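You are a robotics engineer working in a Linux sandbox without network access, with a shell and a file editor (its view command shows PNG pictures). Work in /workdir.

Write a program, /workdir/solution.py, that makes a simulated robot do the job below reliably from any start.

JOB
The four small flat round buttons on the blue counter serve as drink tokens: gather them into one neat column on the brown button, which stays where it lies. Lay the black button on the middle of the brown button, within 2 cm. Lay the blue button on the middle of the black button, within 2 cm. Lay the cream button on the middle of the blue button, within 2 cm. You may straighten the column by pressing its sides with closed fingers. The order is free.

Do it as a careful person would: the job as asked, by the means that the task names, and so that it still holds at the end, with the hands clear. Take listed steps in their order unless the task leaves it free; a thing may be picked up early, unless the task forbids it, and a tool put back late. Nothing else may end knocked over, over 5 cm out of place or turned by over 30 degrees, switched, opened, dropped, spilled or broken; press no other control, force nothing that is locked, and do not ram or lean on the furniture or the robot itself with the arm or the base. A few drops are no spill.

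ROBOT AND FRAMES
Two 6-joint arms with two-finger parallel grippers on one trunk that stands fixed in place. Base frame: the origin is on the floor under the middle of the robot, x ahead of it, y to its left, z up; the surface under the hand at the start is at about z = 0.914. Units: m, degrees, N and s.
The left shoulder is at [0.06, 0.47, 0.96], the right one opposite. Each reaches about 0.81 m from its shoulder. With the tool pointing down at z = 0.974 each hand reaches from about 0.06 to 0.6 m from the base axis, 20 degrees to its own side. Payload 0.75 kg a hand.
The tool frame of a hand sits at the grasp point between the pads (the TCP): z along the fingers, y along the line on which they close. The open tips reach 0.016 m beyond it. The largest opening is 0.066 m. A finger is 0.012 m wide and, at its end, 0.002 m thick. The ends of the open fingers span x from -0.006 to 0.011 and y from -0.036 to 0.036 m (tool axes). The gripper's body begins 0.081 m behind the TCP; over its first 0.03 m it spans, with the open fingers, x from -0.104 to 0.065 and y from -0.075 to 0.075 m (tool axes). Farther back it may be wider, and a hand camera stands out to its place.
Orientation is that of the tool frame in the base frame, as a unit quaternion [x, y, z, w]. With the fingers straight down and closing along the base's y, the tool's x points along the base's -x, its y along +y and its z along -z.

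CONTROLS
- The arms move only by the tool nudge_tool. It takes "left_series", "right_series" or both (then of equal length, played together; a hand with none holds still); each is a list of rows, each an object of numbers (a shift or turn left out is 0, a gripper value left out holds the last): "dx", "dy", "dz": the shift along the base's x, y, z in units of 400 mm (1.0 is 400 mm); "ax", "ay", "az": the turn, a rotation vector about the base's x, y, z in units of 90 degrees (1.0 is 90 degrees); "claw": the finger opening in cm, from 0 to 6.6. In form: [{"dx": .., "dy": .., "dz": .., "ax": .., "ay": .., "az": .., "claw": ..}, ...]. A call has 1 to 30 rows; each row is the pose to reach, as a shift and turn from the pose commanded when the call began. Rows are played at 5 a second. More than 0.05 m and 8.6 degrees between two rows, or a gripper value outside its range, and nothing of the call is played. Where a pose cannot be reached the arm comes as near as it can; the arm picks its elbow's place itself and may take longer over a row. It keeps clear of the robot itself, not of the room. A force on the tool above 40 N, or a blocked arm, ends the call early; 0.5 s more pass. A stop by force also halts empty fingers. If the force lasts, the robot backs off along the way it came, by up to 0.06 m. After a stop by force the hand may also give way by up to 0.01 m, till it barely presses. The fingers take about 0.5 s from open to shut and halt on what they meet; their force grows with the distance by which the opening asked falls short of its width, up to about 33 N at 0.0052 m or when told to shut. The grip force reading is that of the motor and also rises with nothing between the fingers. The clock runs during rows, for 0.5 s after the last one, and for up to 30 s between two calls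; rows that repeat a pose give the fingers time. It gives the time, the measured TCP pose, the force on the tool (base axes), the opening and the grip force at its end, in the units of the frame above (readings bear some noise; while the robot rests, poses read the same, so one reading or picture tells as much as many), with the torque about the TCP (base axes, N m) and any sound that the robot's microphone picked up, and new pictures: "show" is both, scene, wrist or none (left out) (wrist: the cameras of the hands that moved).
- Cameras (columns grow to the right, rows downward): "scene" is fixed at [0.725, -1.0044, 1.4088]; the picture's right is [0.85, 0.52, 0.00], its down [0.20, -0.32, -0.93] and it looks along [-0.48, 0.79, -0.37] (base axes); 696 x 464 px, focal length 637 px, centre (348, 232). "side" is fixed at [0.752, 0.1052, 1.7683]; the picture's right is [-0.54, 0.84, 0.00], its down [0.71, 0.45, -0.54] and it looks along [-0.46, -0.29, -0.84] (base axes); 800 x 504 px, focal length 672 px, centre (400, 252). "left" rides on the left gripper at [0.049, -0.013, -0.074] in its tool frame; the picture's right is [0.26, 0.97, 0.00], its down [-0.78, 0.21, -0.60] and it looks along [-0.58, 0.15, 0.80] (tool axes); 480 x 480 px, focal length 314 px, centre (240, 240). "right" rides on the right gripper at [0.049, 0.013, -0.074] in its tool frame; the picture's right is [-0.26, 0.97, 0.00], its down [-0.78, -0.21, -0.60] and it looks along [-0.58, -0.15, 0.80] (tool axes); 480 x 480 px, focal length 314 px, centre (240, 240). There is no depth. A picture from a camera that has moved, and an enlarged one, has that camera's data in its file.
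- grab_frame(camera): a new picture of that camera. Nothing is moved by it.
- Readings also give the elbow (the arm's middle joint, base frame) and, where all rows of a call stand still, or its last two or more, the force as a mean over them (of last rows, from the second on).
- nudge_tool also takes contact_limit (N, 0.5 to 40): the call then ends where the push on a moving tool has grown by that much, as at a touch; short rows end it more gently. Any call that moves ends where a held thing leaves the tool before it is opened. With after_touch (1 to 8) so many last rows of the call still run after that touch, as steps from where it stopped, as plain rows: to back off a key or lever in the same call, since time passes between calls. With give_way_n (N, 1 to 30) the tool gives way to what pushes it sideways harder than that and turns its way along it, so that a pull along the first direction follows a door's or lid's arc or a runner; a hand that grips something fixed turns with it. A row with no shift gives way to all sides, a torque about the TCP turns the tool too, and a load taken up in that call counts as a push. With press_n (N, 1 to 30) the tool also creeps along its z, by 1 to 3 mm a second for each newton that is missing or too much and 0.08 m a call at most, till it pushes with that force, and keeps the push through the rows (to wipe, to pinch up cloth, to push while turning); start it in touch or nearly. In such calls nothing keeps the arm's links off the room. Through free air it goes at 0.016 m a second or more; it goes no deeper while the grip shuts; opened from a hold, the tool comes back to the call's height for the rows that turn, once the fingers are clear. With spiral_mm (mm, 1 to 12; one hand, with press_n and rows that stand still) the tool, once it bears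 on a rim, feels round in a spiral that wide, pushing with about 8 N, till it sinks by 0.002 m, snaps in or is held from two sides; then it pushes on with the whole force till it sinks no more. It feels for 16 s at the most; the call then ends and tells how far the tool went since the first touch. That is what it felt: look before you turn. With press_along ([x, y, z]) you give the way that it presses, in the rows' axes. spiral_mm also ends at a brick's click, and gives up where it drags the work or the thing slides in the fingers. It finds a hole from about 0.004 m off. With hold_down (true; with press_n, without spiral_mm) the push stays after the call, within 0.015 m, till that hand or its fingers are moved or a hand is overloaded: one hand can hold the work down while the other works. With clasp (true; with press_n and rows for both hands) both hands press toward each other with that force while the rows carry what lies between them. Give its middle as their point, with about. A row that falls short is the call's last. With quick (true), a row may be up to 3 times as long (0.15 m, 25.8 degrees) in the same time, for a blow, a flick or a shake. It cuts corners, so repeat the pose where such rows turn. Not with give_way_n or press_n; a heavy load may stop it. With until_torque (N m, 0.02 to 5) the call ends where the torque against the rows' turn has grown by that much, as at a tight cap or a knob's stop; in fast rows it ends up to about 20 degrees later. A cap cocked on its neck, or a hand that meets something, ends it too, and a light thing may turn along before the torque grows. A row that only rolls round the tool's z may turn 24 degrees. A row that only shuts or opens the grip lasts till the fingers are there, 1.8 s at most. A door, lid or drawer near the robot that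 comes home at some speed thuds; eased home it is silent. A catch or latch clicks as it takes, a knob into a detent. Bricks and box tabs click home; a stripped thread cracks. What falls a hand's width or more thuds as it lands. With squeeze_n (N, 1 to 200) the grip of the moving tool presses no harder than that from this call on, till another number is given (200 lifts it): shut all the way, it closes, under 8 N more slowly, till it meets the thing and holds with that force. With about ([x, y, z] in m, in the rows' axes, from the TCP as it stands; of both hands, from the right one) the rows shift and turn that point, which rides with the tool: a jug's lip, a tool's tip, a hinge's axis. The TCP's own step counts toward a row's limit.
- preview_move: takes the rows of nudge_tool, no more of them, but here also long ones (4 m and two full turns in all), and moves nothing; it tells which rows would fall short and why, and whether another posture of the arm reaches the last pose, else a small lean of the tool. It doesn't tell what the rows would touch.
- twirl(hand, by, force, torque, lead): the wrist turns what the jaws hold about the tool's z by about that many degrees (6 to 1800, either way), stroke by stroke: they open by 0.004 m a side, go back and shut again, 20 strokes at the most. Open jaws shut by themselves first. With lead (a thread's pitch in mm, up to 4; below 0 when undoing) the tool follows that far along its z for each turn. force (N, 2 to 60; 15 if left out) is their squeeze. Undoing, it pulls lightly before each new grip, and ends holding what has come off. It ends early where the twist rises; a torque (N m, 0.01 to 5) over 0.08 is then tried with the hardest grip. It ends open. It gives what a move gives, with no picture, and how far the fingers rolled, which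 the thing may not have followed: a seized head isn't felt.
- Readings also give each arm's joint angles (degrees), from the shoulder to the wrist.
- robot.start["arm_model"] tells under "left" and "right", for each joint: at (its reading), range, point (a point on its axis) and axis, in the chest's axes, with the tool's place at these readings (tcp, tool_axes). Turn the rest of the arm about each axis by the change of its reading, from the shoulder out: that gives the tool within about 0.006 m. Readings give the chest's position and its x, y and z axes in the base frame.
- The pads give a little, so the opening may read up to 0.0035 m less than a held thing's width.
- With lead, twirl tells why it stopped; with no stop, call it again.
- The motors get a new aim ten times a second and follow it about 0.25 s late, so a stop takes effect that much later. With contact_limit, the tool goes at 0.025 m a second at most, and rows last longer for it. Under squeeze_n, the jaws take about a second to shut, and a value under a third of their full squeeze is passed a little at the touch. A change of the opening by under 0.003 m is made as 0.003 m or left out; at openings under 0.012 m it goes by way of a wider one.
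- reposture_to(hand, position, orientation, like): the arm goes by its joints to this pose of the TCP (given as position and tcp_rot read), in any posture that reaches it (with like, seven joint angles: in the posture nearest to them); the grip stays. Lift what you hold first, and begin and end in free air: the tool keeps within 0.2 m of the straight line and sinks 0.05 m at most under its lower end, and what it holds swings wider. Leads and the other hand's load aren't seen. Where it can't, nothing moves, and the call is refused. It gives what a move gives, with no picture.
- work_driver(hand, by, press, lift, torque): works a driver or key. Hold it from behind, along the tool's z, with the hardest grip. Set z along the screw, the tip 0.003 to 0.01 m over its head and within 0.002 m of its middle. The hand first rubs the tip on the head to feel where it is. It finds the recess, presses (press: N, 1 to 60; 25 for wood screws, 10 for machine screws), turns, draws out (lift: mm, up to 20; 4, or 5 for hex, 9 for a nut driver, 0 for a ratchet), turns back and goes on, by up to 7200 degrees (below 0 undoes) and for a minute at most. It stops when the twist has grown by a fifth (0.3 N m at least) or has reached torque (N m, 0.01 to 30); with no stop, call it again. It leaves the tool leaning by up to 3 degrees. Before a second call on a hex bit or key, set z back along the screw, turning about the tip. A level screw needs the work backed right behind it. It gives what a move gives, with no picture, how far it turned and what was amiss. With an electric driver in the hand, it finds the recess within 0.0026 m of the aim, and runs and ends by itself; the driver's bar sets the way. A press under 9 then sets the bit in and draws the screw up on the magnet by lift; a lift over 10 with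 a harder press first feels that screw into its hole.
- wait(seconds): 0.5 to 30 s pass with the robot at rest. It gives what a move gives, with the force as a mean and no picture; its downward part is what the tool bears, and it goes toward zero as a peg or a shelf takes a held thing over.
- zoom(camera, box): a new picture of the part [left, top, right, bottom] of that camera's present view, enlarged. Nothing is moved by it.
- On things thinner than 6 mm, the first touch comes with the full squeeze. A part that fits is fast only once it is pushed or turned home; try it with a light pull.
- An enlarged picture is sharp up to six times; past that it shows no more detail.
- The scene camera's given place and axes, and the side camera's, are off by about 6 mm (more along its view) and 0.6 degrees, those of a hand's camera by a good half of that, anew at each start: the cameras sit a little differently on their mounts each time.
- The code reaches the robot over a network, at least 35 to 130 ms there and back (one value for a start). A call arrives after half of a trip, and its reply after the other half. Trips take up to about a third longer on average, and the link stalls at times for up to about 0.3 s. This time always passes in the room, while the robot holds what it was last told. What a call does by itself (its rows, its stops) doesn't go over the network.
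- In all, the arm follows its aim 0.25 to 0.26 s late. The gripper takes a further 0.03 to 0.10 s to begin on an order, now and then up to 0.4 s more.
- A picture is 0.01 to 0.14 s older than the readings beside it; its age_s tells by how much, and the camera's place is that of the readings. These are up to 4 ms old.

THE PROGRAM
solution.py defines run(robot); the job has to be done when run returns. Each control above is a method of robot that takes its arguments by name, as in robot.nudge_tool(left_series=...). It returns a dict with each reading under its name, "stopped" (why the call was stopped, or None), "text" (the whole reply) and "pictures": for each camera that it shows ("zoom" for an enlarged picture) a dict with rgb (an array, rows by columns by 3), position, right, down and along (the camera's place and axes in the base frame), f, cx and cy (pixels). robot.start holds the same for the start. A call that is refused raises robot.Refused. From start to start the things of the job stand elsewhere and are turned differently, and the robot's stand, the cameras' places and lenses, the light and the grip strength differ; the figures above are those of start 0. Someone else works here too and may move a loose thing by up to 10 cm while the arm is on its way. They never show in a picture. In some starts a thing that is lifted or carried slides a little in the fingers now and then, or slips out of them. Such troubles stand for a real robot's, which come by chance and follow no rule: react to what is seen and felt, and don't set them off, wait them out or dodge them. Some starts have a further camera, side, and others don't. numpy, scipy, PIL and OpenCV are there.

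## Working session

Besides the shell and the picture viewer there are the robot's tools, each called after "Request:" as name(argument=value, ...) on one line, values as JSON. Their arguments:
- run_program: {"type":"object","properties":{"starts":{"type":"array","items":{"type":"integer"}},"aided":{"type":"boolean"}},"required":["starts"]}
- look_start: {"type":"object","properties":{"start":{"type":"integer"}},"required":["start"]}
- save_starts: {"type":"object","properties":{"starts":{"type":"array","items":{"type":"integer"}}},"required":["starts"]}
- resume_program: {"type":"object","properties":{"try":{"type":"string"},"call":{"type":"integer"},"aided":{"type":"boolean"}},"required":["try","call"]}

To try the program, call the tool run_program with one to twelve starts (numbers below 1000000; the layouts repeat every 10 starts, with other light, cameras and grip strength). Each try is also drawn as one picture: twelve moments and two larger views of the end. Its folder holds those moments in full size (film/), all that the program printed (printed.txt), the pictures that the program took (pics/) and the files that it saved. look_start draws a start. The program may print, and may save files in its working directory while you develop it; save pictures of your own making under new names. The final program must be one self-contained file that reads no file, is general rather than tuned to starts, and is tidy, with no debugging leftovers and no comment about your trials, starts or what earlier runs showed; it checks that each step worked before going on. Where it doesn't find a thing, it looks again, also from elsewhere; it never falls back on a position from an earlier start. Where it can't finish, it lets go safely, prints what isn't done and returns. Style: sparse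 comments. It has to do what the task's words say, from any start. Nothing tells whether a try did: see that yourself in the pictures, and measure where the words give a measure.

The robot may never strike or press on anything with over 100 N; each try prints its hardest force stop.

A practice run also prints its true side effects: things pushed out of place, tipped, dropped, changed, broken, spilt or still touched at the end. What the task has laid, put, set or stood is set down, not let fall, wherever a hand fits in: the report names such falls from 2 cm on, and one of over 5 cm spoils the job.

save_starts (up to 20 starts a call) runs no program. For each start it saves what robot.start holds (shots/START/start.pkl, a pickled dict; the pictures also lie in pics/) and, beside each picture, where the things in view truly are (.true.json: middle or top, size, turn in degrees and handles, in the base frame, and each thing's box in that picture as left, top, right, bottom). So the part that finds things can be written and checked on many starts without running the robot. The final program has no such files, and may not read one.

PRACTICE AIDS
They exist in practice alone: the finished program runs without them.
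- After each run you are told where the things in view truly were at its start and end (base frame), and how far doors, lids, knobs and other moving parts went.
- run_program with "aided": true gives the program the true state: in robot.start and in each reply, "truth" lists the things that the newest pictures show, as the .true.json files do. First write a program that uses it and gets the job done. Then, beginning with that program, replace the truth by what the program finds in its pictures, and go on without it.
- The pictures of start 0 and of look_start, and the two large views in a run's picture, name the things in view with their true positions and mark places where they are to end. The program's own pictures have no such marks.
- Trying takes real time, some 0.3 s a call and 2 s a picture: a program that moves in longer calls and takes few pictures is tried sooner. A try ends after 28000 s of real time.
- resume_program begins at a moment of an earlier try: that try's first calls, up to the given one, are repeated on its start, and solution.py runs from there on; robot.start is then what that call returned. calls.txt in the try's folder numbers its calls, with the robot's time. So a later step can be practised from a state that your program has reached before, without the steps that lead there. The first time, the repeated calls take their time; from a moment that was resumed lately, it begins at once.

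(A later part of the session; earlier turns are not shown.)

Request:
run_program(starts=[63,64,65,66,67,68,69,70,71,72,73,74], aided=false)

```text
start 63: the program ran to its end; ended at 308 s after 157 calls; force stops 0; side effects: none; picture: runs/019_start63/film.png
truly, at the start (base frame, m): coat button middle [0.45, -0.135, 0.916], turned -105.0 degrees; coat button middle [0.312, 0.023, 0.916], turned -74.0 degrees; coat button middle [0.438, 0.106, 0.916], turned 167.0 degrees; coat button middle [0.468, 0.004, 0.916], turned -111.0 degrees; egg middle [0.4, -0.24, 0.939], turned 90.0 degrees; egg dish middle [0.4, -0.24, 0.925], turned 90.0 degrees; slow cooker heat dial middle [0.503, 0.33, 0.966], turned to 210.0 degrees (shut 210.0, open 0.0); tea towel middle [0.391, 0.38, 0.917], its own corners [[0.485, 0.518, 0.915], [0.48, 0.519, 0.917], [0.48, 0.509, 0.918], [0.483, 0.508, 0.919]], 27% lying open; small measuring beaker middle [0.4, -0.38, 0.952], turned 90.0 degrees; soda flask middle [0.625, -0.1, 1.063], turned 90.0 degrees; soda maker sealing collar middle [0.613, -0.1, 1.208], slid to 0.0 (shut 0.0, open 0.008); slow cooker lid middle [0.633, 0.33, 1.119], turned -90.0 degrees; slow cooker middle [0.633, 0.33, 1.004], turned -90.0 degrees; canning drawer middle [0.513, -0.172, 0.76], slid to 0.0 (shut 0.0, open 0.4); linen top drawer middle [0.513, 0.311, 0.76], slid to -0.0 (shut 0.0, open 0.4); egg cooker start button middle [0.533, -0.388, 0.936], slid to -0.0 (shut 0.0, open 0.002)
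truly, at the end (base frame, m): coat button middle [0.313, 0.023, 0.92], turned -93.0 degrees; coat button middle [0.312, 0.023, 0.916], turned -74.0 degrees; coat button middle [0.314, 0.023, 0.924], turned 144.0 degrees; coat button middle [0.312, 0.026, 0.928], turned -126.0 degrees; small measuring beaker middle [0.4, -0.38, 0.952], turned 90.0 degrees; tea towel middle [0.391, 0.38, 0.917], its own corners [[0.485, 0.518, 0.915], [0.48, 0.519, 0.917], [0.48, 0.509, 0.918], [0.483, 0.508, 0.919]], 27% lying open; snack bowl middle [0.39, -0.6, 0.94], turned 90.0 degrees; slow cooker heat dial middle [0.503, 0.33, 0.966], turned to 210.0 degrees (shut 210.0, open 0.0); egg middle [0.4, -0.24, 0.939], turned 90.0 degrees; egg dish middle [0.4, -0.24, 0.925], turned 90.0 degrees; egg cooker start button middle [0.533, -0.388, 0.936], slid to -0.0 (shut 0.0, open 0.002); egg cooker lid middle [0.618, -0.4, 1.045], turned to -0.0 degrees (shut 0.0, open 100.0); slow cooker lid middle [0.633, 0.33, 1.119], turned -90.0 degrees; slow cooker middle [0.633, 0.33, 1.004], turned -90.0 degrees; egg cooker middle [0.626, -0.4, 0.956], turned -90.0 degrees; cup of popcorn kernels middle [0.4, -0.79, 0.949], turned 90.0 degrees
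truly, parts that move: slow cooker heat dial turns from 210 (shut) to 0 (open) degrees: 210 at the start, 210 to 210 on the way, 210 at the end; soda maker sealing collar slides from 0 (shut) to 8 (open) mm: 0 at the start, 0 to 0 on the way, 0 at the end; canning drawer slides from 0 (shut) to 400 (open) mm: 0 at the start, 0 to 0 on the way, 0 at the end; linen top drawer slides from 0 (shut) to 400 (open) mm: -0 at the start, -0 to -0 on the way, -0 at the end; egg cooker start button slides from 0 (shut) to 2 (open) mm: -0 at the start, -0 to -0 on the way, -0 at the end; soda maker gas button slides from 0 (shut) to 11 (open) mm: -0 at the start, -0 to -0 on the way, -0 at the end; egg cooker lid turns from 0 (shut) to 100 (open) degrees: -0 at the start, -0 to -0 on the way, -0 at the end
Done: the black, blue and cream buttons stand on the brown one.

start 64: the program ran to its end; ended at 281 s after 155 calls; force stops 0; side effects: none; picture: runs/019_start64/film.png
truly, at the start (base frame, m): coat button middle [0.456, 0.003, 0.916], turned -133.0 degrees; coat button middle [0.422, 0.12, 0.916], turned 130.0 degrees; coat button middle [0.481, 0.231, 0.916], turned 28.0 degrees; coat button middle [0.576, 0.122, 0.916], turned -61.0 degrees; egg middle [0.4, -0.14, 0.939], turned 90.0 degrees; egg dish middle [0.4, -0.14, 0.925], turned 90.0 degrees; small measuring beaker middle [0.4, -0.28, 0.952], turned 90.0 degrees; slow cooker heat dial middle [0.503, 0.43, 0.966], turned to 210.0 degrees (shut 210.0, open 0.0); tea towel middle [0.391, 0.48, 0.917], its own corners [[0.485, 0.618, 0.915], [0.48, 0.619, 0.917], [0.48, 0.609, 0.918], [0.483, 0.608, 0.919]], 27% lying open; slow cooker lid middle [0.633, 0.43, 1.119], turned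 -90.0 degrees; soda flask middle [0.625, 0.0, 1.063], turned 90.0 degrees; egg cooker start button middle [0.533, -0.288, 0.936], slid to -0.0 (shut 0.0, open 0.002); soda maker sealing collar middle [0.613, 0.0, 1.208], slid to 0.0 (shut 0.0, open 0.008); slow cooker middle [0.633, 0.43, 1.004], turned -90.0 degrees; canning drawer middle [0.513, -0.072, 0.76], slid to 0.0 (shut 0.0, open 0.4); egg cooker lid middle [0.618, -0.3, 1.045], turned to -0.0 degrees (shut 0.0, open 100.0)
truly, at the end (base frame, m): coat button middle [0.421, 0.12, 0.92], turned -126.0 degrees; coat button middle [0.422, 0.12, 0.916], turned 130.0 degrees; coat button middle [0.422, 0.121, 0.924], turned 0.0 degrees; coat button middle [0.422, 0.121, 0.928], turned -65.0 degrees; snack bowl middle [0.39, -0.5, 0.94], turned 90.0 degrees; tea towel middle [0.391, 0.48, 0.917], its own corners [[0.485, 0.618, 0.915], [0.48, 0.619, 0.917], [0.48, 0.609, 0.918], [0.483, 0.608, 0.919]], 27% lying open; small measuring beaker middle [0.4, -0.28, 0.952], turned 90.0 degrees; slow cooker heat dial middle [0.503, 0.43, 0.966], turned to 210.0 degrees (shut 210.0, open 0.0); cup of popcorn kernels middle [0.4, -0.69, 0.949], turned 90.0 degrees; egg cooker start button middle [0.533, -0.288, 0.936], slid to -0.0 (shut 0.0, open 0.002); slow cooker lid middle [0.633, 0.43, 1.119], turned -90.0 degrees; egg middle [0.4, -0.14, 0.939], turned 90.0 degrees; egg dish middle [0.4, -0.14, 0.925], turned 90.0 degrees; egg cooker lid middle [0.618, -0.3, 1.045], turned to -0.0 degrees (shut 0.0, open 100.0); slow cooker middle [0.633, 0.43, 1.004], turned -90.0 degrees; egg cooker middle [0.626, -0.3, 0.956], turned -90.0 degrees
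truly, parts that move: slow cooker heat dial turns from 210 (shut) to 0 (open) degrees: 210 at the start, 210 to 210 on the way, 210 at the end; egg cooker start button slides from 0 (shut) to 2 (open) mm: -0 at the start, -0 to -0 on the way, -0 at the end; soda maker sealing collar slides from 0 (shut) to 8 (open) mm: 0 at the start, 0 to 0 on the way, 0 at the end; canning drawer slides from 0 (shut) to 400 (open) mm: 0 at the start, 0 to 0 on the way, 0 at the end; egg cooker lid turns from 0 (shut) to 100 (open) degrees: -0 at the start, -0 to -0 on the way, -0 at the end; soda maker gas button slides from 0 (shut) to 11 (open) mm: -0 at the start, -0 to -0 on the way, -0 at the end; linen top drawer slides from 0 (shut) to 400 (open) mm: -0 at the start, -0 to -0 on the way, -0 at the end
Done: the black, blue and cream buttons stand on the brown one.

start 65: the program ran to its end; ended at 309 s after 160 calls; force stops 0; side effects: none; picture: runs/019_start65/film.png
truly, at the start (base frame, m): coat button middle [0.465, -0.097, 0.916], turned 79.0 degrees; coat button middle [0.397, -0.028, 0.916], turned -36.0 degrees; coat button middle [0.456, 0.102, 0.916], turned -59.0 degrees; coat button middle [0.489, -0.022, 0.916], turned 146.0 degrees; tea towel middle [0.391, 0.28, 0.917], its own corners [[0.486, 0.418, 0.915], [0.48, 0.419, 0.917], [0.48, 0.409, 0.918], [0.483, 0.407, 0.919]], 27% lying open; slow cooker heat dial middle [0.503, 0.23, 0.966], turned to 210.0 degrees (shut 210.0, open 0.0); egg middle [0.4, -0.34, 0.939], turned 90.0 degrees; egg dish middle [0.4, -0.34, 0.925], turned 90.0 degrees; soda flask middle [0.625, -0.2, 1.063], turned 90.0 degrees; soda maker sealing collar middle [0.613, -0.2, 1.208], slid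 to 0.0 (shut 0.0, open 0.008); slow cooker lid middle [0.633, 0.23, 1.119], turned -90.0 degrees; slow cooker middle [0.633, 0.23, 1.004], turned -90.0 degrees; linen top drawer middle [0.513, 0.211, 0.76], slid to -0.0 (shut 0.0, open 0.4); small measuring beaker middle [0.4, -0.48, 0.952], turned 90.0 degrees; canning drawer middle [0.513, -0.272, 0.76], slid to 0.0 (shut 0.0, open 0.4)
truly, at the end (base frame, m): coat button middle [0.395, -0.028, 0.92], turned 47.0 degrees; coat button middle [0.397, -0.028, 0.916], turned -36.0 degrees; coat button middle [0.394, -0.027, 0.924], turned -73.0 degrees; coat button middle [0.394, -0.028, 0.928], turned 142.0 degrees; small measuring beaker middle [0.4, -0.48, 0.952], turned 90.0 degrees; egg middle [0.4, -0.34, 0.939], turned 90.0 degrees; egg dish middle [0.4, -0.34, 0.925], turned 90.0 degrees; tea towel middle [0.391, 0.28, 0.917], its own corners [[0.486, 0.418, 0.915], [0.48, 0.419, 0.917], [0.48, 0.409, 0.918], [0.483, 0.407, 0.919]], 27% lying open; egg cooker start button middle [0.533, -0.488, 0.936], slid to -0.0 (shut 0.0, open 0.002); slow cooker heat dial middle [0.503, 0.23, 0.966], turned to 210.0 degrees (shut 210.0, open 0.0); snack bowl middle [0.39, -0.7, 0.94], turned 90.0 degrees; egg cooker lid middle [0.618, -0.5, 1.045], turned to -0.0 degrees (shut 0.0, open 100.0); egg cooker middle [0.626, -0.5, 0.956], turned -90.0 degrees; slow cooker lid middle [0.633, 0.23, 1.119], turned -90.0 degrees; soda maker sealing collar middle [0.613, -0.2, 1.208], slid to 0.0 (shut 0.0, open 0.008); soda flask middle [0.625, -0.2, 1.063], turned 90.0 degrees
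truly, parts that move: slow cooker heat dial turns from 210 (shut) to 0 (open) degrees: 210 at the start, 210 to 210 on the way, 210 at the end; soda maker sealing collar slides from 0 (shut) to 8 (open) mm: 0 at the start, 0 to 0 on the way, 0 at the end; linen top drawer slides from 0 (shut) to 400 (open) mm: -0 at the start, -0 to -0 on the way, -0 at the end; canning drawer slides from 0 (shut) to 400 (open) mm: 0 at the start, 0 to 0 on the way, 0 at the end; egg cooker start button slides from 0 (shut) to 2 (open) mm: -0 at the start, -0 to -0 on the way, -0 at the end; egg cooker lid turns from 0 (shut) to 100 (open) degrees: -0 at the start, -0 to -0 on the way, -0 at the end; linen middle drawer slides from 0 (shut) to 400 (open) mm: -0 at the start, -0 to -0 on the way, -0 at the end
Done: the black, blue and cream buttons stand on the brown one.

start 66: the program ran to its end; ended at 399 s after 189 calls; force stops 0; side effects: none; picture: runs/019_start66/film.png
truly, at the start (base frame, m): coat button middle [0.47, -0.008, 0.916], turned -21.0 degrees; coat button middle [0.375, 0.033, 0.916], turned 145.0 degrees; coat button middle [0.463, 0.157, 0.916], turned -104.0 degrees; coat button middle [0.553, 0.089, 0.916], turned -107.0 degrees; egg middle [0.4, -0.24, 0.939], turned 90.0 degrees; egg dish middle [0.4, -0.24, 0.925], turned 90.0 degrees; slow cooker heat dial middle [0.503, 0.33, 0.966], turned to 210.0 degrees (shut 210.0, open 0.0); tea towel middle [0.391, 0.38, 0.917], its own corners [[0.486, 0.518, 0.915], [0.48, 0.519, 0.917], [0.48, 0.509, 0.918], [0.483, 0.507, 0.919]], 27% lying open; soda flask middle [0.625, -0.1, 1.063], turned 90.0 degrees; soda maker sealing collar middle [0.613, -0.1, 1.208], slid to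 0.0 (shut 0.0, open 0.008); small measuring beaker middle [0.4, -0.38, 0.952], turned 90.0 degrees; slow cooker lid middle [0.633, 0.33, 1.119], turned -90.0 degrees; slow cooker middle [0.633, 0.33, 1.004], turned -90.0 degrees; linen top drawer middle [0.513, 0.311, 0.76], slid to -0.0 (shut 0.0, open 0.4); canning drawer middle [0.513, -0.172, 0.76], slid to 0.0 (shut 0.0, open 0.4); egg cooker start button middle [0.533, -0.388, 0.936], slid to -0.0 (shut 0.0, open 0.002)
truly, at the end (base frame, m): coat button middle [0.374, 0.032, 0.92], turned -7.0 degrees; coat button middle [0.375, 0.033, 0.916], turned 145.0 degrees; coat button middle [0.373, 0.031, 0.924], turned 124.0 degrees; coat button middle [0.37, 0.035, 0.928], turned -169.0 degrees; small measuring beaker middle [0.4, -0.38, 0.952], turned 90.0 degrees; tea towel middle [0.391, 0.38, 0.917], its own corners [[0.486, 0.518, 0.915], [0.48, 0.519, 0.917], [0.48, 0.509, 0.918], [0.483, 0.507, 0.919]], 27% lying open; snack bowl middle [0.39, -0.6, 0.94], turned 90.0 degrees; egg middle [0.4, -0.24, 0.939], turned 90.0 degrees; slow cooker heat dial middle [0.503, 0.33, 0.966], turned to 210.0 degrees (shut 210.0, open 0.0); egg dish middle [0.4, -0.24, 0.925], turned 90.0 degrees; egg cooker start button middle [0.533, -0.388, 0.936], slid to -0.0 (shut 0.0, open 0.002); egg cooker lid middle [0.618, -0.4, 1.045], turned to -0.0 degrees (shut 0.0, open 100.0); slow cooker lid middle [0.633, 0.33, 1.119], turned -90.0 degrees; egg cooker middle [0.626, -0.4, 0.956], turned -90.0 degrees; slow cooker middle [0.633, 0.33, 1.004], turned -90.0 degrees
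truly, parts that move: slow cooker heat dial turns from 210 (shut) to 0 (open) degrees: 210 at the start, 210 to 210 on the way, 210 at the end; soda maker sealing collar slides from 0 (shut) to 8 (open) mm: 0 at the start, 0 to 0 on the way, 0 at the end; linen top drawer slides from 0 (shut) to 400 (open) mm: -0 at the start, -0 to -0 on the way, -0 at the end; canning drawer slides from 0 (shut) to 400 (open) mm: 0 at the start, 0 to 0 on the way, 0 at the end; egg cooker start button slides from 0 (shut) to 2 (open) mm: -0 at the start, -0 to -0 on the way, -0 at the end; egg cooker lid turns from 0 (shut) to 100 (open) degrees: -0 at the start, -0 to -0 on the way, -0 at the end
Looking again: stopped in row 12 (left hand): the held thing left the tool; the commanded pose is now the measured one.
Done: the black, blue and cream buttons stand on the brown one.

start 67: the program ran to its end; ended at 380 s after 163 calls; force stops 0; side effects: none; picture: runs/019_start67/film.png
truly, at the start (base frame, m): coat button middle [0.5, -0.26, 0.916], turned -25.0 degrees; coat button middle [0.315, -0.144, 0.916], turned -11.0 degrees; coat button middle [0.406, -0.001, 0.916], turned -126.0 degrees; coat button middle [0.576, -0.171, 0.916], turned 18.0 degrees; tea towel middle [0.391, 0.18, 0.917], its own corners [[0.486, 0.318, 0.915], [0.48, 0.319, 0.917], [0.48, 0.309, 0.918], [0.483, 0.307, 0.919]], 27% lying open; egg middle [0.4, -0.44, 0.939], turned 90.0 degrees; slow cooker heat dial middle [0.503, 0.13, 0.966], turned to 210.0 degrees (shut 210.0, open 0.0); egg dish middle [0.4, -0.44, 0.925], turned 90.0 degrees; soda maker sealing collar middle [0.613, -0.3, 1.208], slid to 0.0 (shut 0.0, open 0.008); soda flask middle [0.625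, -0.3, 1.063], turned 90.0 degrees; small measuring beaker middle [0.4, -0.58, 0.952], turned 90.0 degrees; slow cooker lid middle [0.633, 0.13, 1.119], turned -90.0 degrees; slow cooker middle [0.633, 0.13, 1.004], turned -90.0 degrees; linen top drawer middle [0.513, 0.111, 0.76], slid to -0.0 (shut 0.0, open 0.4); soda maker gas button middle [0.65, -0.3, 1.313], slid to -0.0 (shut 0.0, open 0.011); soda maker middle [0.68, -0.3, 1.104], turned -90.0 degrees
truly, at the end (base frame, m): coat button middle [0.315, -0.145, 0.92], turned 17.0 degrees; coat button middle [0.315, -0.144, 0.916], turned -11.0 degrees; coat button middle [0.313, -0.147, 0.924], turned -125.0 degrees; coat button middle [0.312, -0.147, 0.928], turned 60.0 degrees; egg middle [0.4, -0.44, 0.939], turned 90.0 degrees; egg dish middle [0.4, -0.44, 0.925], turned 90.0 degrees; small measuring beaker middle [0.4, -0.58, 0.952], turned 90.0 degrees; tea towel middle [0.391, 0.18, 0.917], its own corners [[0.486, 0.318, 0.915], [0.48, 0.319, 0.917], [0.48, 0.309, 0.918], [0.483, 0.307, 0.919]], 27% lying open; egg cooker start button middle [0.533, -0.588, 0.936], slid to -0.0 (shut 0.0, open 0.002); soda maker sealing collar middle [0.613, -0.3, 1.208], slid to 0.0 (shut 0.0, open 0.008); soda flask middle [0.625, -0.3, 1.063], turned 90.0 degrees; egg cooker lid middle [0.618, -0.6, 1.045], turned to -0.0 degrees (shut 0.0, open 100.0); slow cooker heat dial middle [0.503, 0.13, 0.966], turned to 210.0 degrees (shut 210.0, open 0.0); egg cooker middle [0.626, -0.6, 0.956], turned -90.0 degrees; soda maker gas button middle [0.65, -0.3, 1.313], slid to -0.0 (shut 0.0, open 0.011); canning drawer middle [0.513, -0.372, 0.76], slid to 0.0 (shut 0.0, open 0.4)
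truly, parts that move: slow cooker heat dial turns from 210 (shut) to 0 (open) degrees: 210 at the start, 210 to 210 on the way, 210 at the end; soda maker sealing collar slides from 0 (shut) to 8 (open) mm: 0 at the start, 0 to 0 on the way, 0 at the end; linen top drawer slides from 0 (shut) to 400 (open) mm: -0 at the start, -0 to -0 on the way, -0 at the end; soda maker gas button slides from 0 (shut) to 11 (open) mm: -0 at the start, -0 to -0 on the way, -0 at the end; canning drawer slides from 0 (shut) to 400 (open) mm: 0 at the start, 0 to 0 on the way, 0 at the end; egg cooker lid turns from 0 (shut) to 100 (open) degrees: -0 at the start, -0 to -0 on the way, -0 at the end; egg cooker start button slides from 0 (shut) to 2 (open) mm: -0 at the start, -0 to -0 on the way, -0 at the end; linen middle drawer slides from 0 (shut) to 400 (open) mm: -0 at the start, -0 to -0 on the way, -0 at the end
Done: the black, blue and cream buttons stand on the brown one.

start 68: the program ran to its end; ended at 351 s after 157 calls; force stops 0; side effects: none; picture: runs/019_start68/film.png
truly, at the start (base frame, m): coat button middle [0.427, 0.002, 0.916], turned 14.0 degrees; coat button middle [0.38, 0.178, 0.916], turned 52.0 degrees; coat button middle [0.479, 0.197, 0.916], turned 118.0 degrees; coat button middle [0.516, 0.103, 0.916], turned 36.0 degrees; egg middle [0.4, -0.14, 0.939], turned 90.0 degrees; egg dish middle [0.4, -0.14, 0.925], turned 90.0 degrees; slow cooker heat dial middle [0.503, 0.43, 0.966], turned to 210.0 degrees (shut 210.0, open 0.0); tea towel middle [0.391, 0.48, 0.917], its own corners [[0.485, 0.618, 0.915], [0.48, 0.619, 0.917], [0.48, 0.609, 0.918], [0.483, 0.608, 0.919]], 27% lying open; small measuring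 beaker middle [0.4, -0.28, 0.952], turned 90.0 degrees; slow cooker lid middle [0.633, 0.43, 1.119], turned -90.0 degrees; soda flask middle [0.625, 0.0, 1.063], turned 90.0 degrees; slow cooker middle [0.633, 0.43, 1.004], turned -90.0 degrees; soda maker sealing collar middle [0.613, 0.0, 1.208], slid to 0.0 (shut 0.0, open 0.008); linen top drawer middle [0.513, 0.411, 0.76], slid to -0.0 (shut 0.0, open 0.4); egg cooker start button middle [0.533, -0.288, 0.936], slid to -0.0 (shut 0.0, open 0.002); canning drawer middle [0.513, -0.072, 0.76], slid to 0.0 (shut 0.0, open 0.4)
truly, at the end (base frame, m): coat button middle [0.378, 0.177, 0.92], turned 27.0 degrees; coat button middle [0.38, 0.178, 0.916], turned 52.0 degrees; coat button middle [0.377, 0.178, 0.924], turned 118.0 degrees; coat button middle [0.374, 0.179, 0.928], turned 28.0 degrees; snack bowl middle [0.39, -0.5, 0.94], turned 90.0 degrees; tea towel middle [0.391, 0.48, 0.917], its own corners [[0.485, 0.618, 0.915], [0.48, 0.619, 0.917], [0.48, 0.609, 0.918], [0.483, 0.608, 0.919]], 27% lying open; small measuring beaker middle [0.4, -0.28, 0.952], turned 90.0 degrees; slow cooker heat dial middle [0.503, 0.43, 0.966], turned to 210.0 degrees (shut 210.0, open 0.0); cup of popcorn kernels middle [0.4, -0.69, 0.949], turned 90.0 degrees; egg cooker start button middle [0.533, -0.288, 0.936], slid to -0.0 (shut 0.0, open 0.002); slow cooker lid middle [0.633, 0.43, 1.119], turned -90.0 degrees; egg middle [0.4, -0.14, 0.939], turned 90.0 degrees; egg cooker lid middle [0.618, -0.3, 1.045], turned to -0.0 degrees (shut 0.0, open 100.0); egg dish middle [0.4, -0.14, 0.925], turned 90.0 degrees; slow cooker middle [0.633, 0.43, 1.004], turned -90.0 degrees; egg cooker middle [0.626, -0.3, 0.956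], turned -90.0 degrees
truly, parts that move: slow cooker heat dial turns from 210 (shut) to 0 (open) degrees: 210 at the start, 210 to 210 on the way, 210 at the end; soda maker sealing collar slides from 0 (shut) to 8 (open) mm: 0 at the start, 0 to 0 on the way, 0 at the end; linen top drawer slides from 0 (shut) to 400 (open) mm: -0 at the start, -0 to -0 on the way, -0 at the end; egg cooker start button slides from 0 (shut) to 2 (open) mm: -0 at the start, -0 to -0 on the way, -0 at the end; canning drawer slides from 0 (shut) to 400 (open) mm: 0 at the start, 0 to 0 on the way, 0 at the end; egg cooker lid turns from 0 (shut) to 100 (open) degrees: -0 at the start, -0 to -0 on the way, -0 at the end
Done: the black, blue and cream buttons stand on the brown one.

start 69: the program ran to its end; ended at 334 s after 160 calls; force stops 0; side effects: none; picture: runs/019_start69/film.png
truly, at the start (base frame, m): coat button middle [0.496, -0.177, 0.916], turned -56.0 degrees; coat button middle [0.448, 0.046, 0.916], turned 71.0 degrees; coat button middle [0.507, 0.134, 0.916], turned -46.0 degrees; coat button middle [0.542, -0.125, 0.916], turned 74.0 degrees; snack bowl middle [0.44, -0.65, 0.94], turned 90.0 degrees; cup of popcorn kernels middle [0.45, -0.84, 0.949], turned 90.0 degrees; tea towel middle [0.441, 0.33, 0.917], its own corners [[0.536, 0.468, 0.915], [0.53, 0.469, 0.917], [0.53, 0.459, 0.918], [0.533, 0.457, 0.919]], 27% lying open; small measuring beaker middle [0.45, -0.43, 0.952], turned 90.0 degrees; slow cooker heat dial middle [0.553, 0.28, 0.966], turned to 210.0 degrees (shut 210.0, open 0.0); big popcorn bowl middle [0.512, -1.03, 0.974], turned 90.0 degrees; tub drawer middle [0.563, -0.705, 0.76], slid to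 0.0 (shut 0.0, open 0.4); egg cooker start button middle [0.583, -0.438, 0.936], slid to -0.0 (shut 0.0, open 0.002); egg middle [0.719, -0.701, 0.948], turned -161.0 degrees; egg middle [0.753, -0.707, 0.981], turned -42.0 degrees; egg middle [0.752, -0.73, 0.949], turned 89.0 degrees; cereal bowl middle [0.75, -0.7, 0.948], turned 90.0 degrees
truly, at the end (base frame, m): coat button middle [0.447, 0.044, 0.92], turned 28.0 degrees; coat button middle [0.448, 0.045, 0.916], turned 71.0 degrees; coat button middle [0.446, 0.047, 0.924], turned -71.0 degrees; coat button middle [0.445, 0.046, 0.928], turned 119.0 degrees; small measuring beaker middle [0.45, -0.43, 0.952], turned 90.0 degrees; tea towel middle [0.441, 0.33, 0.917], its own corners [[0.536, 0.468, 0.915], [0.53, 0.469, 0.917], [0.53, 0.459, 0.918], [0.533, 0.457, 0.919]], 27% lying open; egg middle [0.45, -0.29, 0.939], turned 90.0 degrees; egg dish middle [0.45, -0.29, 0.925], turned 90.0 degrees; snack bowl middle [0.44, -0.65, 0.94], turned 90.0 degrees; slow cooker heat dial middle [0.553, 0.28, 0.966], turned to 210.0 degrees (shut 210.0, open 0.0); egg cooker start button middle [0.583, -0.438, 0.936], slid to -0.0 (shut 0.0, open 0.002); egg cooker lid middle [0.668, -0.45, 1.045], turned to -0.0 degrees (shut 0.0, open 100.0); slow cooker lid middle [0.683, 0.28, 1.119], turned -90.0 degrees; egg cooker middle [0.676, -0.45, 0.956], turned -90.0 degrees
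truly, parts that move: slow cooker heat dial turns from 210 (shut) to 0 (open) degrees: 210 at the start, 210 to 210 on the way, 210 at the end; tub drawer slides from 0 (shut) to 400 (open) mm: 0 at the start, 0 to 0 on the way, 0 at the end; egg cooker start button slides from 0 (shut) to 2 (open) mm: -0 at the start, -0 to -0 on the way, -0 at the end; egg cooker lid turns from 0 (shut) to 100 (open) degrees: -0 at the start, -0 to -0 on the way, -0 at the end; soda maker sealing collar slides from 0 (shut) to 8 (open) mm: 0 at the start, 0 to 0 on the way, 0 at the end; canning drawer slides from 0 (shut) to 400 (open) mm: 0 at the start, 0 to 0 on the way, 0 at the end; linen top drawer slides from 0 (shut) to 400 (open) mm: -0 at the start, -0 to -0 on the way, -0 at the end; soda maker gas button slides from 0 (shut) to 11 (open) mm: -0 at the start, -0 to -0 on the way, -0 at the end
Done: the black, blue and cream buttons stand on the brown one.

start 70: the program ran to its end; ended at 347 s after 160 calls; force stops 0; side effects: none; picture: runs/019_start70/film.png
truly, at the start (base frame, m): coat button middle [0.445, -0.058, 0.916], turned 11.0 degrees; coat button middle [0.339, -0.034, 0.916], turned -119.0 degrees; coat button middle [0.426, 0.152, 0.916], turned -105.0 degrees; coat button middle [0.476, 0.028, 0.916], turned -112.0 degrees; cup of popcorn kernels middle [0.4, -0.79, 0.949], turned 90.0 degrees; snack bowl middle [0.39, -0.6, 0.94], turned 90.0 degrees; big popcorn bowl middle [0.462, -0.98, 0.974], turned 90.0 degrees; slow cooker heat dial middle [0.503, 0.33, 0.966], turned to 210.0 degrees (shut 210.0, open 0.0); tea towel middle [0.391, 0.38, 0.917], its own corners [[0.486, 0.518, 0.915], [0.48, 0.519, 0.917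], [0.48, 0.509, 0.918], [0.483, 0.507, 0.919]], 27% lying open; tub drawer middle [0.513, -0.655, 0.76], slid to 0.0 (shut 0.0, open 0.4); small measuring beaker middle [0.4, -0.38, 0.952], turned 90.0 degrees; egg middle [0.669, -0.651, 0.948], turned -161.0 degrees; egg middle [0.703, -0.657, 0.981], turned -42.0 degrees; egg middle [0.702, -0.68, 0.949], turned 89.0 degrees; cereal bowl middle [0.7, -0.65, 0.948], turned 90.0 degrees; egg middle [0.7, -0.618, 0.954], turned -33.0 degrees
truly, at the end (base frame, m): coat button middle [0.338, -0.034, 0.92], turned 22.0 degrees; coat button middle [0.339, -0.034, 0.916], turned -119.0 degrees; coat button middle [0.338, -0.034, 0.924], turned -143.0 degrees; coat button middle [0.338, -0.033, 0.928], turned -143.0 degrees; small measuring beaker middle [0.4, -0.38, 0.952], turned 90.0 degrees; tea towel middle [0.391, 0.38, 0.917], its own corners [[0.486, 0.518, 0.915], [0.48, 0.519, 0.917], [0.48, 0.509, 0.918], [0.483, 0.507, 0.919]], 27% lying open; snack bowl middle [0.39, -0.6, 0.94], turned 90.0 degrees; egg middle [0.4, -0.24, 0.939], turned 90.0 degrees; slow cooker heat dial middle [0.503, 0.33, 0.966], turned to 210.0 degrees (shut 210.0, open 0.0); egg dish middle [0.4, -0.24, 0.925], turned 90.0 degrees; egg cooker start button middle [0.533, -0.388, 0.936], slid to -0.0 (shut 0.0, open 0.002); egg cooker lid middle [0.618, -0.4, 1.045], turned to -0.0 degrees (shut 0.0, open 100.0); slow cooker lid middle [0.633, 0.33, 1.119], turned -90.0 degrees; egg cooker middle [0.626, -0.4, 0.956], turned -90.0 degrees; slow cooker middle [0.633, 0.33, 1.004], turned -90.0 degrees; cup of popcorn kernels middle [0.4, -0.79, 0.949], turned 90.0 degrees
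truly, parts that move: slow cooker heat dial turns from 210 (shut) to 0 (open) degrees: 210 at the start, 210 to 210 on the way, 210 at the end; tub drawer slides from 0 (shut) to 400 (open) mm: 0 at the start, 0 to 0 on the way, 0 at the end; egg cooker start button slides from 0 (shut) to 2 (open) mm: -0 at the start, -0 to -0 on the way, -0 at the end; egg cooker lid turns from 0 (shut) to 100 (open) degrees: -0 at the start, -0 to -0 on the way, -0 at the end; soda maker sealing collar slides from 0 (shut) to 8 (open) mm: 0 at the start, 0 to 0 on the way, 0 at the end; soda maker gas button slides from 0 (shut) to 11 (open) mm: -0 at the start, -0 to -0 on the way, -0 at the end; canning drawer slides from 0 (shut) to 400 (open) mm: 0 at the start, 0 to 0 on the way, 0 at the end; linen top drawer slides from 0 (shut) to 400 (open) mm: -0 at the start, -0 to -0 on the way, -0 at the end
Done: the black, blue and cream buttons stand on the brown one.

start 71: the program ran to its end; ended at 291 s after 156 calls; force stops 0; side effects: none; picture: runs/019_start71/film.png
truly, at the start (base frame, m): coat button middle [0.422, -0.067, 0.916], turned 115.0 degrees; coat button middle [0.328, 0.046, 0.916], turned -85.0 degrees; coat button middle [0.406, 0.182, 0.916], turned 112.0 degrees; coat button middle [0.482, 0.074, 0.916], turned -122.0 degrees; snack bowl middle [0.39, -0.6, 0.94], turned 90.0 degrees; cup of popcorn kernels middle [0.4, -0.79, 0.949], turned 90.0 degrees; slow cooker heat dial middle [0.503, 0.33, 0.966], turned to 210.0 degrees (shut 210.0, open 0.0); tea towel middle [0.391, 0.38, 0.917], its own corners [[0.485, 0.518, 0.915], [0.48, 0.519, 0.917], [0.48, 0.509, 0.918], [0.483, 0.508, 0.919]], 27% lying open; small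 measuring beaker middle [0.4, -0.38, 0.952], turned 90.0 degrees; big popcorn bowl middle [0.462, -0.98, 0.974], turned 90.0 degrees; egg middle [0.67, -0.651, 0.948], turned -161.0 degrees; tub drawer middle [0.513, -0.655, 0.76], slid to 0.0 (shut 0.0, open 0.4); egg middle [0.703, -0.657, 0.981], turned -42.0 degrees; egg middle [0.702, -0.68, 0.949], turned 89.0 degrees; egg cooker start button middle [0.533, -0.388, 0.936], slid to -0.0 (shut 0.0, open 0.002); cereal bowl middle [0.7, -0.65, 0.948], turned 90.0 degrees
truly, at the end (base frame, m): coat button middle [0.326, 0.046, 0.92], turned 144.0 degrees; coat button middle [0.328, 0.046, 0.916], turned -85.0 degrees; coat button middle [0.326, 0.046, 0.924], turned 99.0 degrees; coat button middle [0.327, 0.046, 0.928], turned -134.0 degrees; small measuring beaker middle [0.4, -0.38, 0.952], turned 90.0 degrees; tea towel middle [0.391, 0.38, 0.917], its own corners [[0.485, 0.518, 0.915], [0.48, 0.519, 0.917], [0.48, 0.509, 0.918], [0.483, 0.508, 0.919]], 27% lying open; snack bowl middle [0.39, -0.6, 0.94], turned 90.0 degrees; egg middle [0.4, -0.24, 0.939], turned 90.0 degrees; slow cooker heat dial middle [0.503, 0.33, 0.966], turned to 210.0 degrees (shut 210.0, open 0.0); egg dish middle [0.4, -0.24, 0.925], turned 90.0 degrees; egg cooker start button middle [0.533, -0.388, 0.936], slid to -0.0 (shut 0.0, open 0.002); egg cooker lid middle [0.618, -0.4, 1.045], turned to -0.0 degrees (shut 0.0, open 100.0); slow cooker lid middle [0.633, 0.33, 1.119], turned -90.0 degrees; egg cooker middle [0.626, -0.4, 0.956], turned -90.0 degrees; slow cooker middle [0.633, 0.33, 1.004], turned -90.0 degrees; cup of popcorn kernels middle [0.4, -0.79, 0.949], turned 90.0 degrees
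truly, parts that move: slow cooker heat dial turns from 210 (shut) to 0 (open) degrees: 210 at the start, 210 to 210 on the way, 210 at the end; tub drawer slides from 0 (shut) to 400 (open) mm: 0 at the start, 0 to 0 on the way, 0 at the end; egg cooker start button slides from 0 (shut) to 2 (open) mm: -0 at the start, -0 to -0 on the way, -0 at the end; egg cooker lid turns from 0 (shut) to 100 (open) degrees: -0 at the start, -0 to -0 on the way, -0 at the end; soda maker sealing collar slides from 0 (shut) to 8 (open) mm: 0 at the start, 0 to 0 on the way, 0 at the end; soda maker gas button slides from 0 (shut) to 11 (open) mm: -0 at the start, -0 to -0 on the way, -0 at the end; canning drawer slides from 0 (shut) to 400 (open) mm: 0 at the start, 0 to 0 on the way, 0 at the end; linen top drawer slides from 0 (shut) to 400 (open) mm: -0 at the start, -0 to -0 on the way, -0 at the end
Done: the black, blue and cream buttons stand on the brown one.

start 72: the program ran to its end; ended at 292 s after 152 calls; force stops 0; side effects: none; picture: runs/019_start72/film.png
truly, at the start (base frame, m): coat button middle [0.417, -0.065, 0.916], turned 77.0 degrees; coat button middle [0.388, 0.065, 0.916], turned -16.0 degrees; coat button middle [0.463, 0.137, 0.916], turned 102.0 degrees; coat button middle [0.479, 0.004, 0.916], turned -156.0 degrees; egg middle [0.4, -0.24, 0.939], turned 90.0 degrees; egg dish middle [0.4, -0.24, 0.925], turned 90.0 degrees; slow cooker heat dial middle [0.503, 0.33, 0.966], turned to 210.0 degrees (shut 210.0, open 0.0); tea towel middle [0.391, 0.38, 0.917], its own corners [[0.486, 0.518, 0.915], [0.48, 0.519, 0.917], [0.48, 0.509, 0.918], [0.483, 0.507, 0.919]], 27% lying open; small measuring beaker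 middle [0.4, -0.38, 0.952], turned 90.0 degrees; soda flask middle [0.625, -0.1, 1.063], turned 90.0 degrees; soda maker sealing collar middle [0.613, -0.1, 1.208], slid to 0.0 (shut 0.0, open 0.008); slow cooker lid middle [0.633, 0.33, 1.119], turned -90.0 degrees; slow cooker middle [0.633, 0.33, 1.004], turned -90.0 degrees; canning drawer middle [0.513, -0.172, 0.76], slid to 0.0 (shut 0.0, open 0.4); linen top drawer middle [0.513, 0.311, 0.76], slid to -0.0 (shut 0.0, open 0.4); soda maker middle [0.68, -0.1, 1.104], turned -90.0 degrees
truly, at the end (base frame, m): coat button middle [0.387, 0.066, 0.92], turned 82.0 degrees; coat button middle [0.388, 0.065, 0.916], turned -16.0 degrees; coat button middle [0.387, 0.066, 0.924], turned 64.0 degrees; coat button middle [0.386, 0.066, 0.928], turned -160.0 degrees; small measuring beaker middle [0.4, -0.38, 0.952], turned 90.0 degrees; tea towel middle [0.391, 0.38, 0.917], its own corners [[0.486, 0.518, 0.915], [0.48, 0.519, 0.917], [0.48, 0.509, 0.918], [0.483, 0.507, 0.919]], 27% lying open; snack bowl middle [0.39, -0.6, 0.94], turned 90.0 degrees; slow cooker heat dial middle [0.503, 0.33, 0.966], turned to 210.0 degrees (shut 210.0, open 0.0); egg middle [0.4, -0.24, 0.939], turned 90.0 degrees; egg dish middle [0.4, -0.24, 0.925], turned 90.0 degrees; egg cooker start button middle [0.533, -0.388, 0.936], slid to -0.0 (shut 0.0, open 0.002); egg cooker lid middle [0.618, -0.4, 1.045], turned to -0.0 degrees (shut 0.0, open 100.0); slow cooker lid middle [0.633, 0.33, 1.119], turned -90.0 degrees; egg cooker middle [0.626, -0.4, 0.956], turned -90.0 degrees; slow cooker middle [0.633, 0.33, 1.004], turned -90.0 degrees
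truly, parts that move: slow cooker heat dial turns from 210 (shut) to 0 (open) degrees: 210 at the start, 210 to 210 on the way, 210 at the end; soda maker sealing collar slides from 0 (shut) to 8 (open) mm: 0 at the start, 0 to 0 on the way, 0 at the end; canning drawer slides from 0 (shut) to 400 (open) mm: 0 at the start, 0 to 0 on the way, 0 at the end; linen top drawer slides from 0 (shut) to 400 (open) mm: -0 at the start, -0 to -0 on the way, -0 at the end; egg cooker lid turns from 0 (shut) to 100 (open) degrees: -0 at the start, -0 to -0 on the way, -0 at the end; egg cooker start button slides from 0 (shut) to 2 (open) mm: -0 at the start, -0 to -0 on the way, -0 at the end
Done: the black, blue and cream buttons stand on the brown one.

start 73: the program ran to its end; ended at 283 s after 150 calls; force stops 0; side effects: none; picture: runs/019_start73/film.png
truly, at the start (base frame, m): coat button middle [0.45, -0.135, 0.916], turned -105.0 degrees; coat button middle [0.312, 0.023, 0.916], turned -74.0 degrees; coat button middle [0.438, 0.106, 0.916], turned 167.0 degrees; coat button middle [0.468, 0.004, 0.916], turned -111.0 degrees; egg middle [0.4, -0.24, 0.939], turned 90.0 degrees; egg dish middle [0.4, -0.24, 0.925], turned 90.0 degrees; slow cooker heat dial middle [0.503, 0.33, 0.966], turned to 210.0 degrees (shut 210.0, open 0.0); tea towel middle [0.391, 0.38, 0.917], its own corners [[0.486, 0.518, 0.915], [0.48, 0.519, 0.917], [0.48, 0.509, 0.918], [0.483, 0.507, 0.919]], 27% lying open; small measuring beaker middle [0.4, -0.38, 0.952], turned 90.0 degrees; soda flask middle [0.625, -0.1, 1.063], turned 90.0 degrees; slow cooker lid middle [0.633, 0.33, 1.119], turned -90.0 degrees; soda maker sealing collar middle [0.613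, -0.1, 1.208], slid to 0.0 (shut 0.0, open 0.008); slow cooker middle [0.633, 0.33, 1.004], turned -90.0 degrees; linen top drawer middle [0.513, 0.311, 0.76], slid to -0.0 (shut 0.0, open 0.4); canning drawer middle [0.513, -0.172, 0.76], slid to 0.0 (shut 0.0, open 0.4)
truly, at the end (base frame, m): coat button middle [0.312, 0.022, 0.92], turned -90.0 degrees; coat button middle [0.312, 0.023, 0.916], turned -74.0 degrees; coat button middle [0.312, 0.024, 0.924], turned 144.0 degrees; coat button middle [0.312, 0.026, 0.928], turned -128.0 degrees; small measuring beaker middle [0.4, -0.38, 0.952], turned 90.0 degrees; tea towel middle [0.391, 0.38, 0.917], its own corners [[0.486, 0.518, 0.915], [0.48, 0.519, 0.917], [0.48, 0.509, 0.918], [0.483, 0.507, 0.919]], 27% lying open; snack bowl middle [0.39, -0.6, 0.94], turned 90.0 degrees; egg middle [0.4, -0.24, 0.939], turned 90.0 degrees; slow cooker heat dial middle [0.503, 0.33, 0.966], turned to 210.0 degrees (shut 210.0, open 0.0); egg dish middle [0.4, -0.24, 0.925], turned 90.0 degrees; egg cooker start button middle [0.533, -0.388, 0.936], slid to -0.0 (shut 0.0, open 0.002); egg cooker lid middle [0.618, -0.4, 1.045], turned to -0.0 degrees (shut 0.0, open 100.0); slow cooker lid middle [0.633, 0.33, 1.119], turned -90.0 degrees; egg cooker middle [0.626, -0.4, 0.956], turned -90.0 degrees; slow cooker middle [0.633, 0.33, 1.004], turned -90.0 degrees; cup of popcorn kernels middle [0.4, -0.79, 0.949], turned 90.0 degrees
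truly, parts that move: slow cooker heat dial turns from 210 (shut) to 0 (open) degrees: 210 at the start, 210 to 210 on the way, 210 at the end; soda maker sealing collar slides from 0 (shut) to 8 (open) mm: 0 at the start, 0 to 0 on the way, 0 at the end; linen top drawer slides from 0 (shut) to 400 (open) mm: -0 at the start, -0 to -0 on the way, -0 at the end; canning drawer slides from 0 (shut) to 400 (open) mm: 0 at the start, 0 to 0 on the way, 0 at the end; egg cooker lid turns from 0 (shut) to 100 (open) degrees: -0 at the start, -0 to -0 on the way, -0 at the end; egg cooker start button slides from 0 (shut) to 2 (open) mm: -0 at the start, -0 to -0 on the way, -0 at the end
Done: the black, blue and cream buttons stand on the brown one.

start 74: the program ran to its end; ended at 319 s after 157 calls; force stops 0; side effects: none; picture: runs/019_start74/film.png
truly, at the start (base frame, m): coat button middle [0.456, 0.003, 0.916], turned -133.0 degrees; coat button middle [0.422, 0.12, 0.916], turned 130.0 degrees; coat button middle [0.481, 0.231, 0.916], turned 28.0 degrees; coat button middle [0.576, 0.122, 0.916], turned -61.0 degrees; egg middle [0.4, -0.14, 0.939], turned 90.0 degrees; egg dish middle [0.4, -0.14, 0.925], turned 90.0 degrees; small measuring beaker middle [0.4, -0.28, 0.952], turned 90.0 degrees; slow cooker heat dial middle [0.503, 0.43, 0.966], turned to 210.0 degrees (shut 210.0, open 0.0); tea towel middle [0.391, 0.48, 0.917], its own corners [[0.485, 0.618, 0.915], [0.48, 0.619, 0.917], [0.48, 0.609, 0.918], [0.483, 0.608, 0.919]], 27% lying open; soda flask middle [0.625, 0.0, 1.063], turned 90.0 degrees; soda maker sealing collar middle [0.613, 0.0, 1.208], slid to 0.0 (shut 0.0, open 0.008); slow cooker lid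 middle [0.633, 0.43, 1.119], turned -90.0 degrees; canning drawer middle [0.513, -0.072, 0.76], slid to 0.0 (shut 0.0, open 0.4); slow cooker middle [0.633, 0.43, 1.004], turned -90.0 degrees; egg cooker lid middle [0.618, -0.3, 1.045], turned to -0.0 degrees (shut 0.0, open 100.0); soda maker middle [0.68, 0.0, 1.104], turned -90.0 degrees
truly, at the end (base frame, m): coat button middle [0.421, 0.12, 0.92], turned -109.0 degrees; coat button middle [0.422, 0.12, 0.916], turned 130.0 degrees; coat button middle [0.421, 0.119, 0.924], turned -2.0 degrees; coat button middle [0.421, 0.12, 0.928], turned -64.0 degrees; snack bowl middle [0.39, -0.5, 0.94], turned 90.0 degrees; tea towel middle [0.391, 0.48, 0.917], its own corners [[0.485, 0.618, 0.915], [0.48, 0.619, 0.917], [0.48, 0.609, 0.918], [0.483, 0.608, 0.919]], 27% lying open; small measuring beaker middle [0.4, -0.28, 0.952], turned 90.0 degrees; slow cooker heat dial middle [0.503, 0.43, 0.966], turned to 210.0 degrees (shut 210.0, open 0.0); cup of popcorn kernels middle [0.4, -0.69, 0.949], turned 90.0 degrees; slow cooker lid middle [0.633, 0.43, 1.119], turned -90.0 degrees; egg middle [0.4, -0.14, 0.939], turned 90.0 degrees; egg dish middle [0.4, -0.14, 0.925], turned 90.0 degrees; egg cooker lid middle [0.618, -0.3, 1.045], turned to -0.0 degrees (shut 0.0, open 100.0); slow cooker middle [0.633, 0.43, 1.004], turned -90.0 degrees; egg cooker middle [0.626, -0.3, 0.956], turned -90.0 degrees
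truly, parts that move: slow cooker heat dial turns from 210 (shut) to 0 (open) degrees: 210 at the start, 210 to 210 on the way, 210 at the end; soda maker sealing collar slides from 0 (shut) to 8 (open) mm: 0 at the start, 0 to 0 on the way, 0 at the end; canning drawer slides from 0 (shut) to 400 (open) mm: 0 at the start, 0 to 0 on the way, 0 at the end; egg cooker lid turns from 0 (shut) to 100 (open) degrees: -0 at the start, -0 to -0 on the way, -0 at the end; soda maker gas button slides from 0 (shut) to 11 (open) mm: -0 at the start, -0 to -0 on the way, -0 at the end; linen top drawer slides from 0 (shut) to 400 (open) mm: -0 at the start, -0 to -0 on the way, -0 at the end; egg cooker start button slides from 0 (shut) to 2 (open) mm: -0 at the start, -0 to -0 on the way, -0 at the end
Done: the black, blue and cream buttons stand on the brown one.
```

View /workdir/runs/019_start66/film.png

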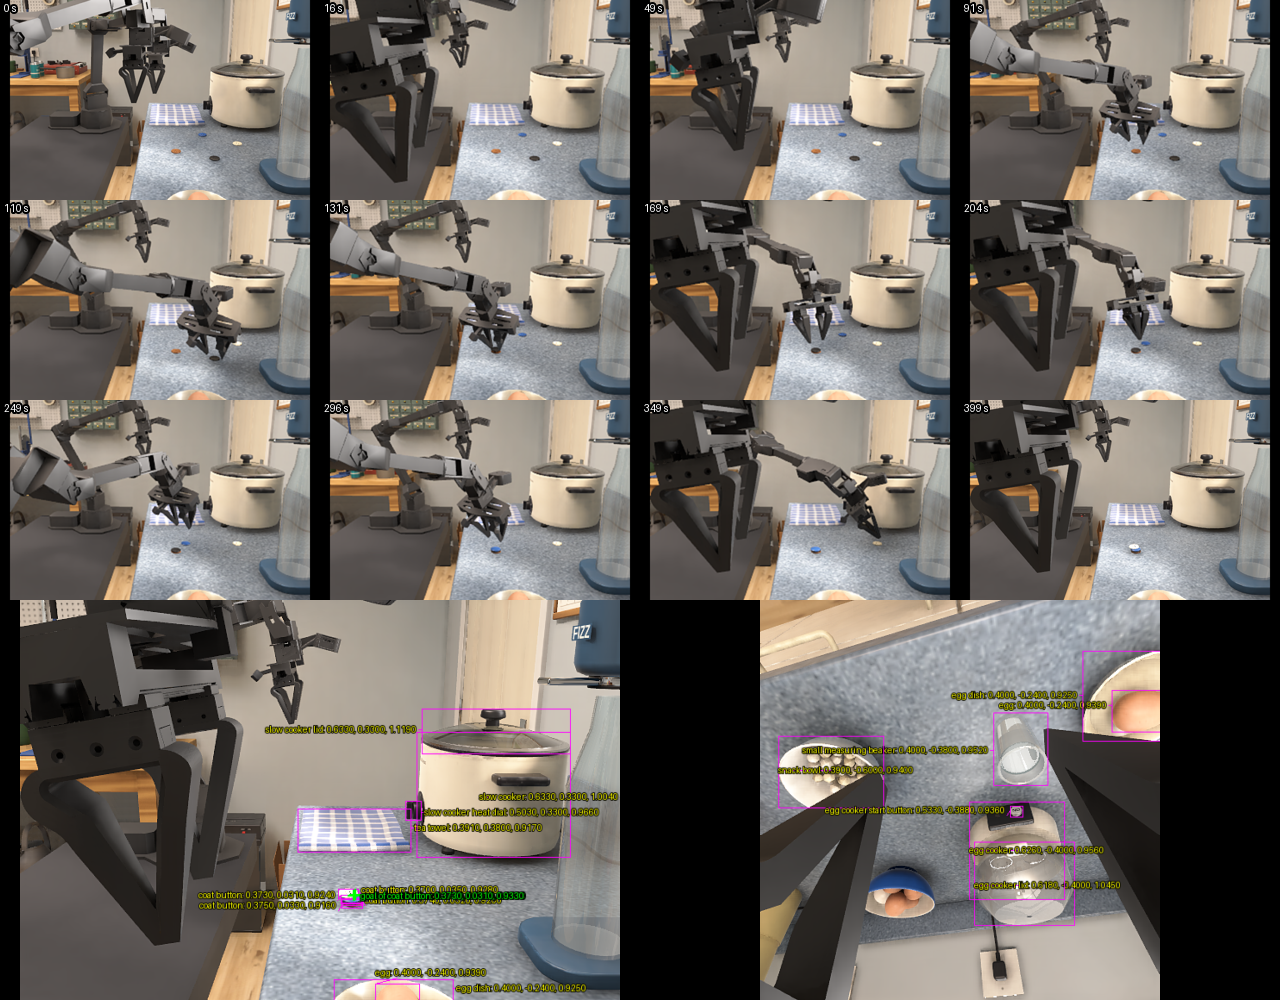

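```bash
cd /workdir && cmp core.py solution.py && echo same; ls runs/019_start66 runs/019_start66/film; ls runs/019_start66/pics | grep -c png; grep -n -i -E "left the tool|stopp" runs/019_start66/calls.txt | cut -c1-220; tail -5 runs/019_start66/calls.txt | cut -c1-200; cat tools/hp.py; grep -nE "open\(|np\.load|pickle|truth|imwrite|import os" solution.py
```

```text
same
runs/019_start66:
calls.txt
film
film.png
pics
printed.txt
solution.py

runs/019_start66/film:
00_0s.png
01_16s.png
02_49s.png
03_91s.png
04_110s.png
05_131s.png
06_169s.png
07_204s.png
08_249s.png
09_296s.png
10_349s.png
11_399s.png
73
185 388.9 s nudge_tool
186 389.0 s grab_frame
187 392.7 s nudge_tool
188 397.6 s nudge_tool
189 399.2 s nudge_tool
import sys,glob,cv2,numpy as np,os
sys.path.insert(0,'/workdir/tools'); from data import sheet
d,lo,hi=sys.argv[1],int(sys.argv[2]),int(sys.argv[3]); st=int(sys.argv[4]) if len(sys.argv)>4 else 1; T=[]
for f in sorted(glob.glob(f'/workdir/runs/{d}/pics/*.png')):
    n=int(os.path.basename(f)[:3])
    if lo<=n<=hi:
        im=cv2.imread(f)[20:320,90:390]; im=cv2.resize(im,(160,160),interpolation=cv2.INTER_AREA); cv2.putText(im,os.path.basename(f)[:5],(2,12),0,.45,(0,255,255)); T.append(im)
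sheet(T[::st],8)
```

```bash
cd /workdir && cat > tools/ends.py <<'E'
import glob,json,cv2,numpy as np
ends={63:(.312,.023),64:(.422,.12),65:(.397,-.028),66:(.375,.033),67:(.315,-.144),68:(.38,.178),69:(.448,.045),70:(.339,-.034),71:(.328,.046),72:(.388,.065),73:(.312,.023),74:(.422,.12)}
T=[]
for s,p in ends.items():
    f=sorted(glob.glob(f'runs/019_start{s}/pics/*.png'))[-1]
    im=cv2.imread(f)[60:300,120:360]; im=cv2.resize(im,(300,300),interpolation=cv2.INTER_CUBIC)
    cv2.putText(im,str(s),(4,18),0,.6,(0,255,255),2); T.append(im)
cv2.imwrite('view/ends.jpg',np.vstack([np.hstack(T[i:i+4]) for i in (0,4,8)]),[1,92])
E
python3 tools/ends.py; for s in 63 64 65 66 67 68 69 70 71 72 73 74; do cmp -s solution.py runs/019_start$s/solution.py && echo -n "$s same; "; done
```

```text
63 same; 64 same; 65 same; 66 same; 67 same; 68 same; 69 same; 70 same; 71 same; 72 same; 73 same; 74 same; 
```

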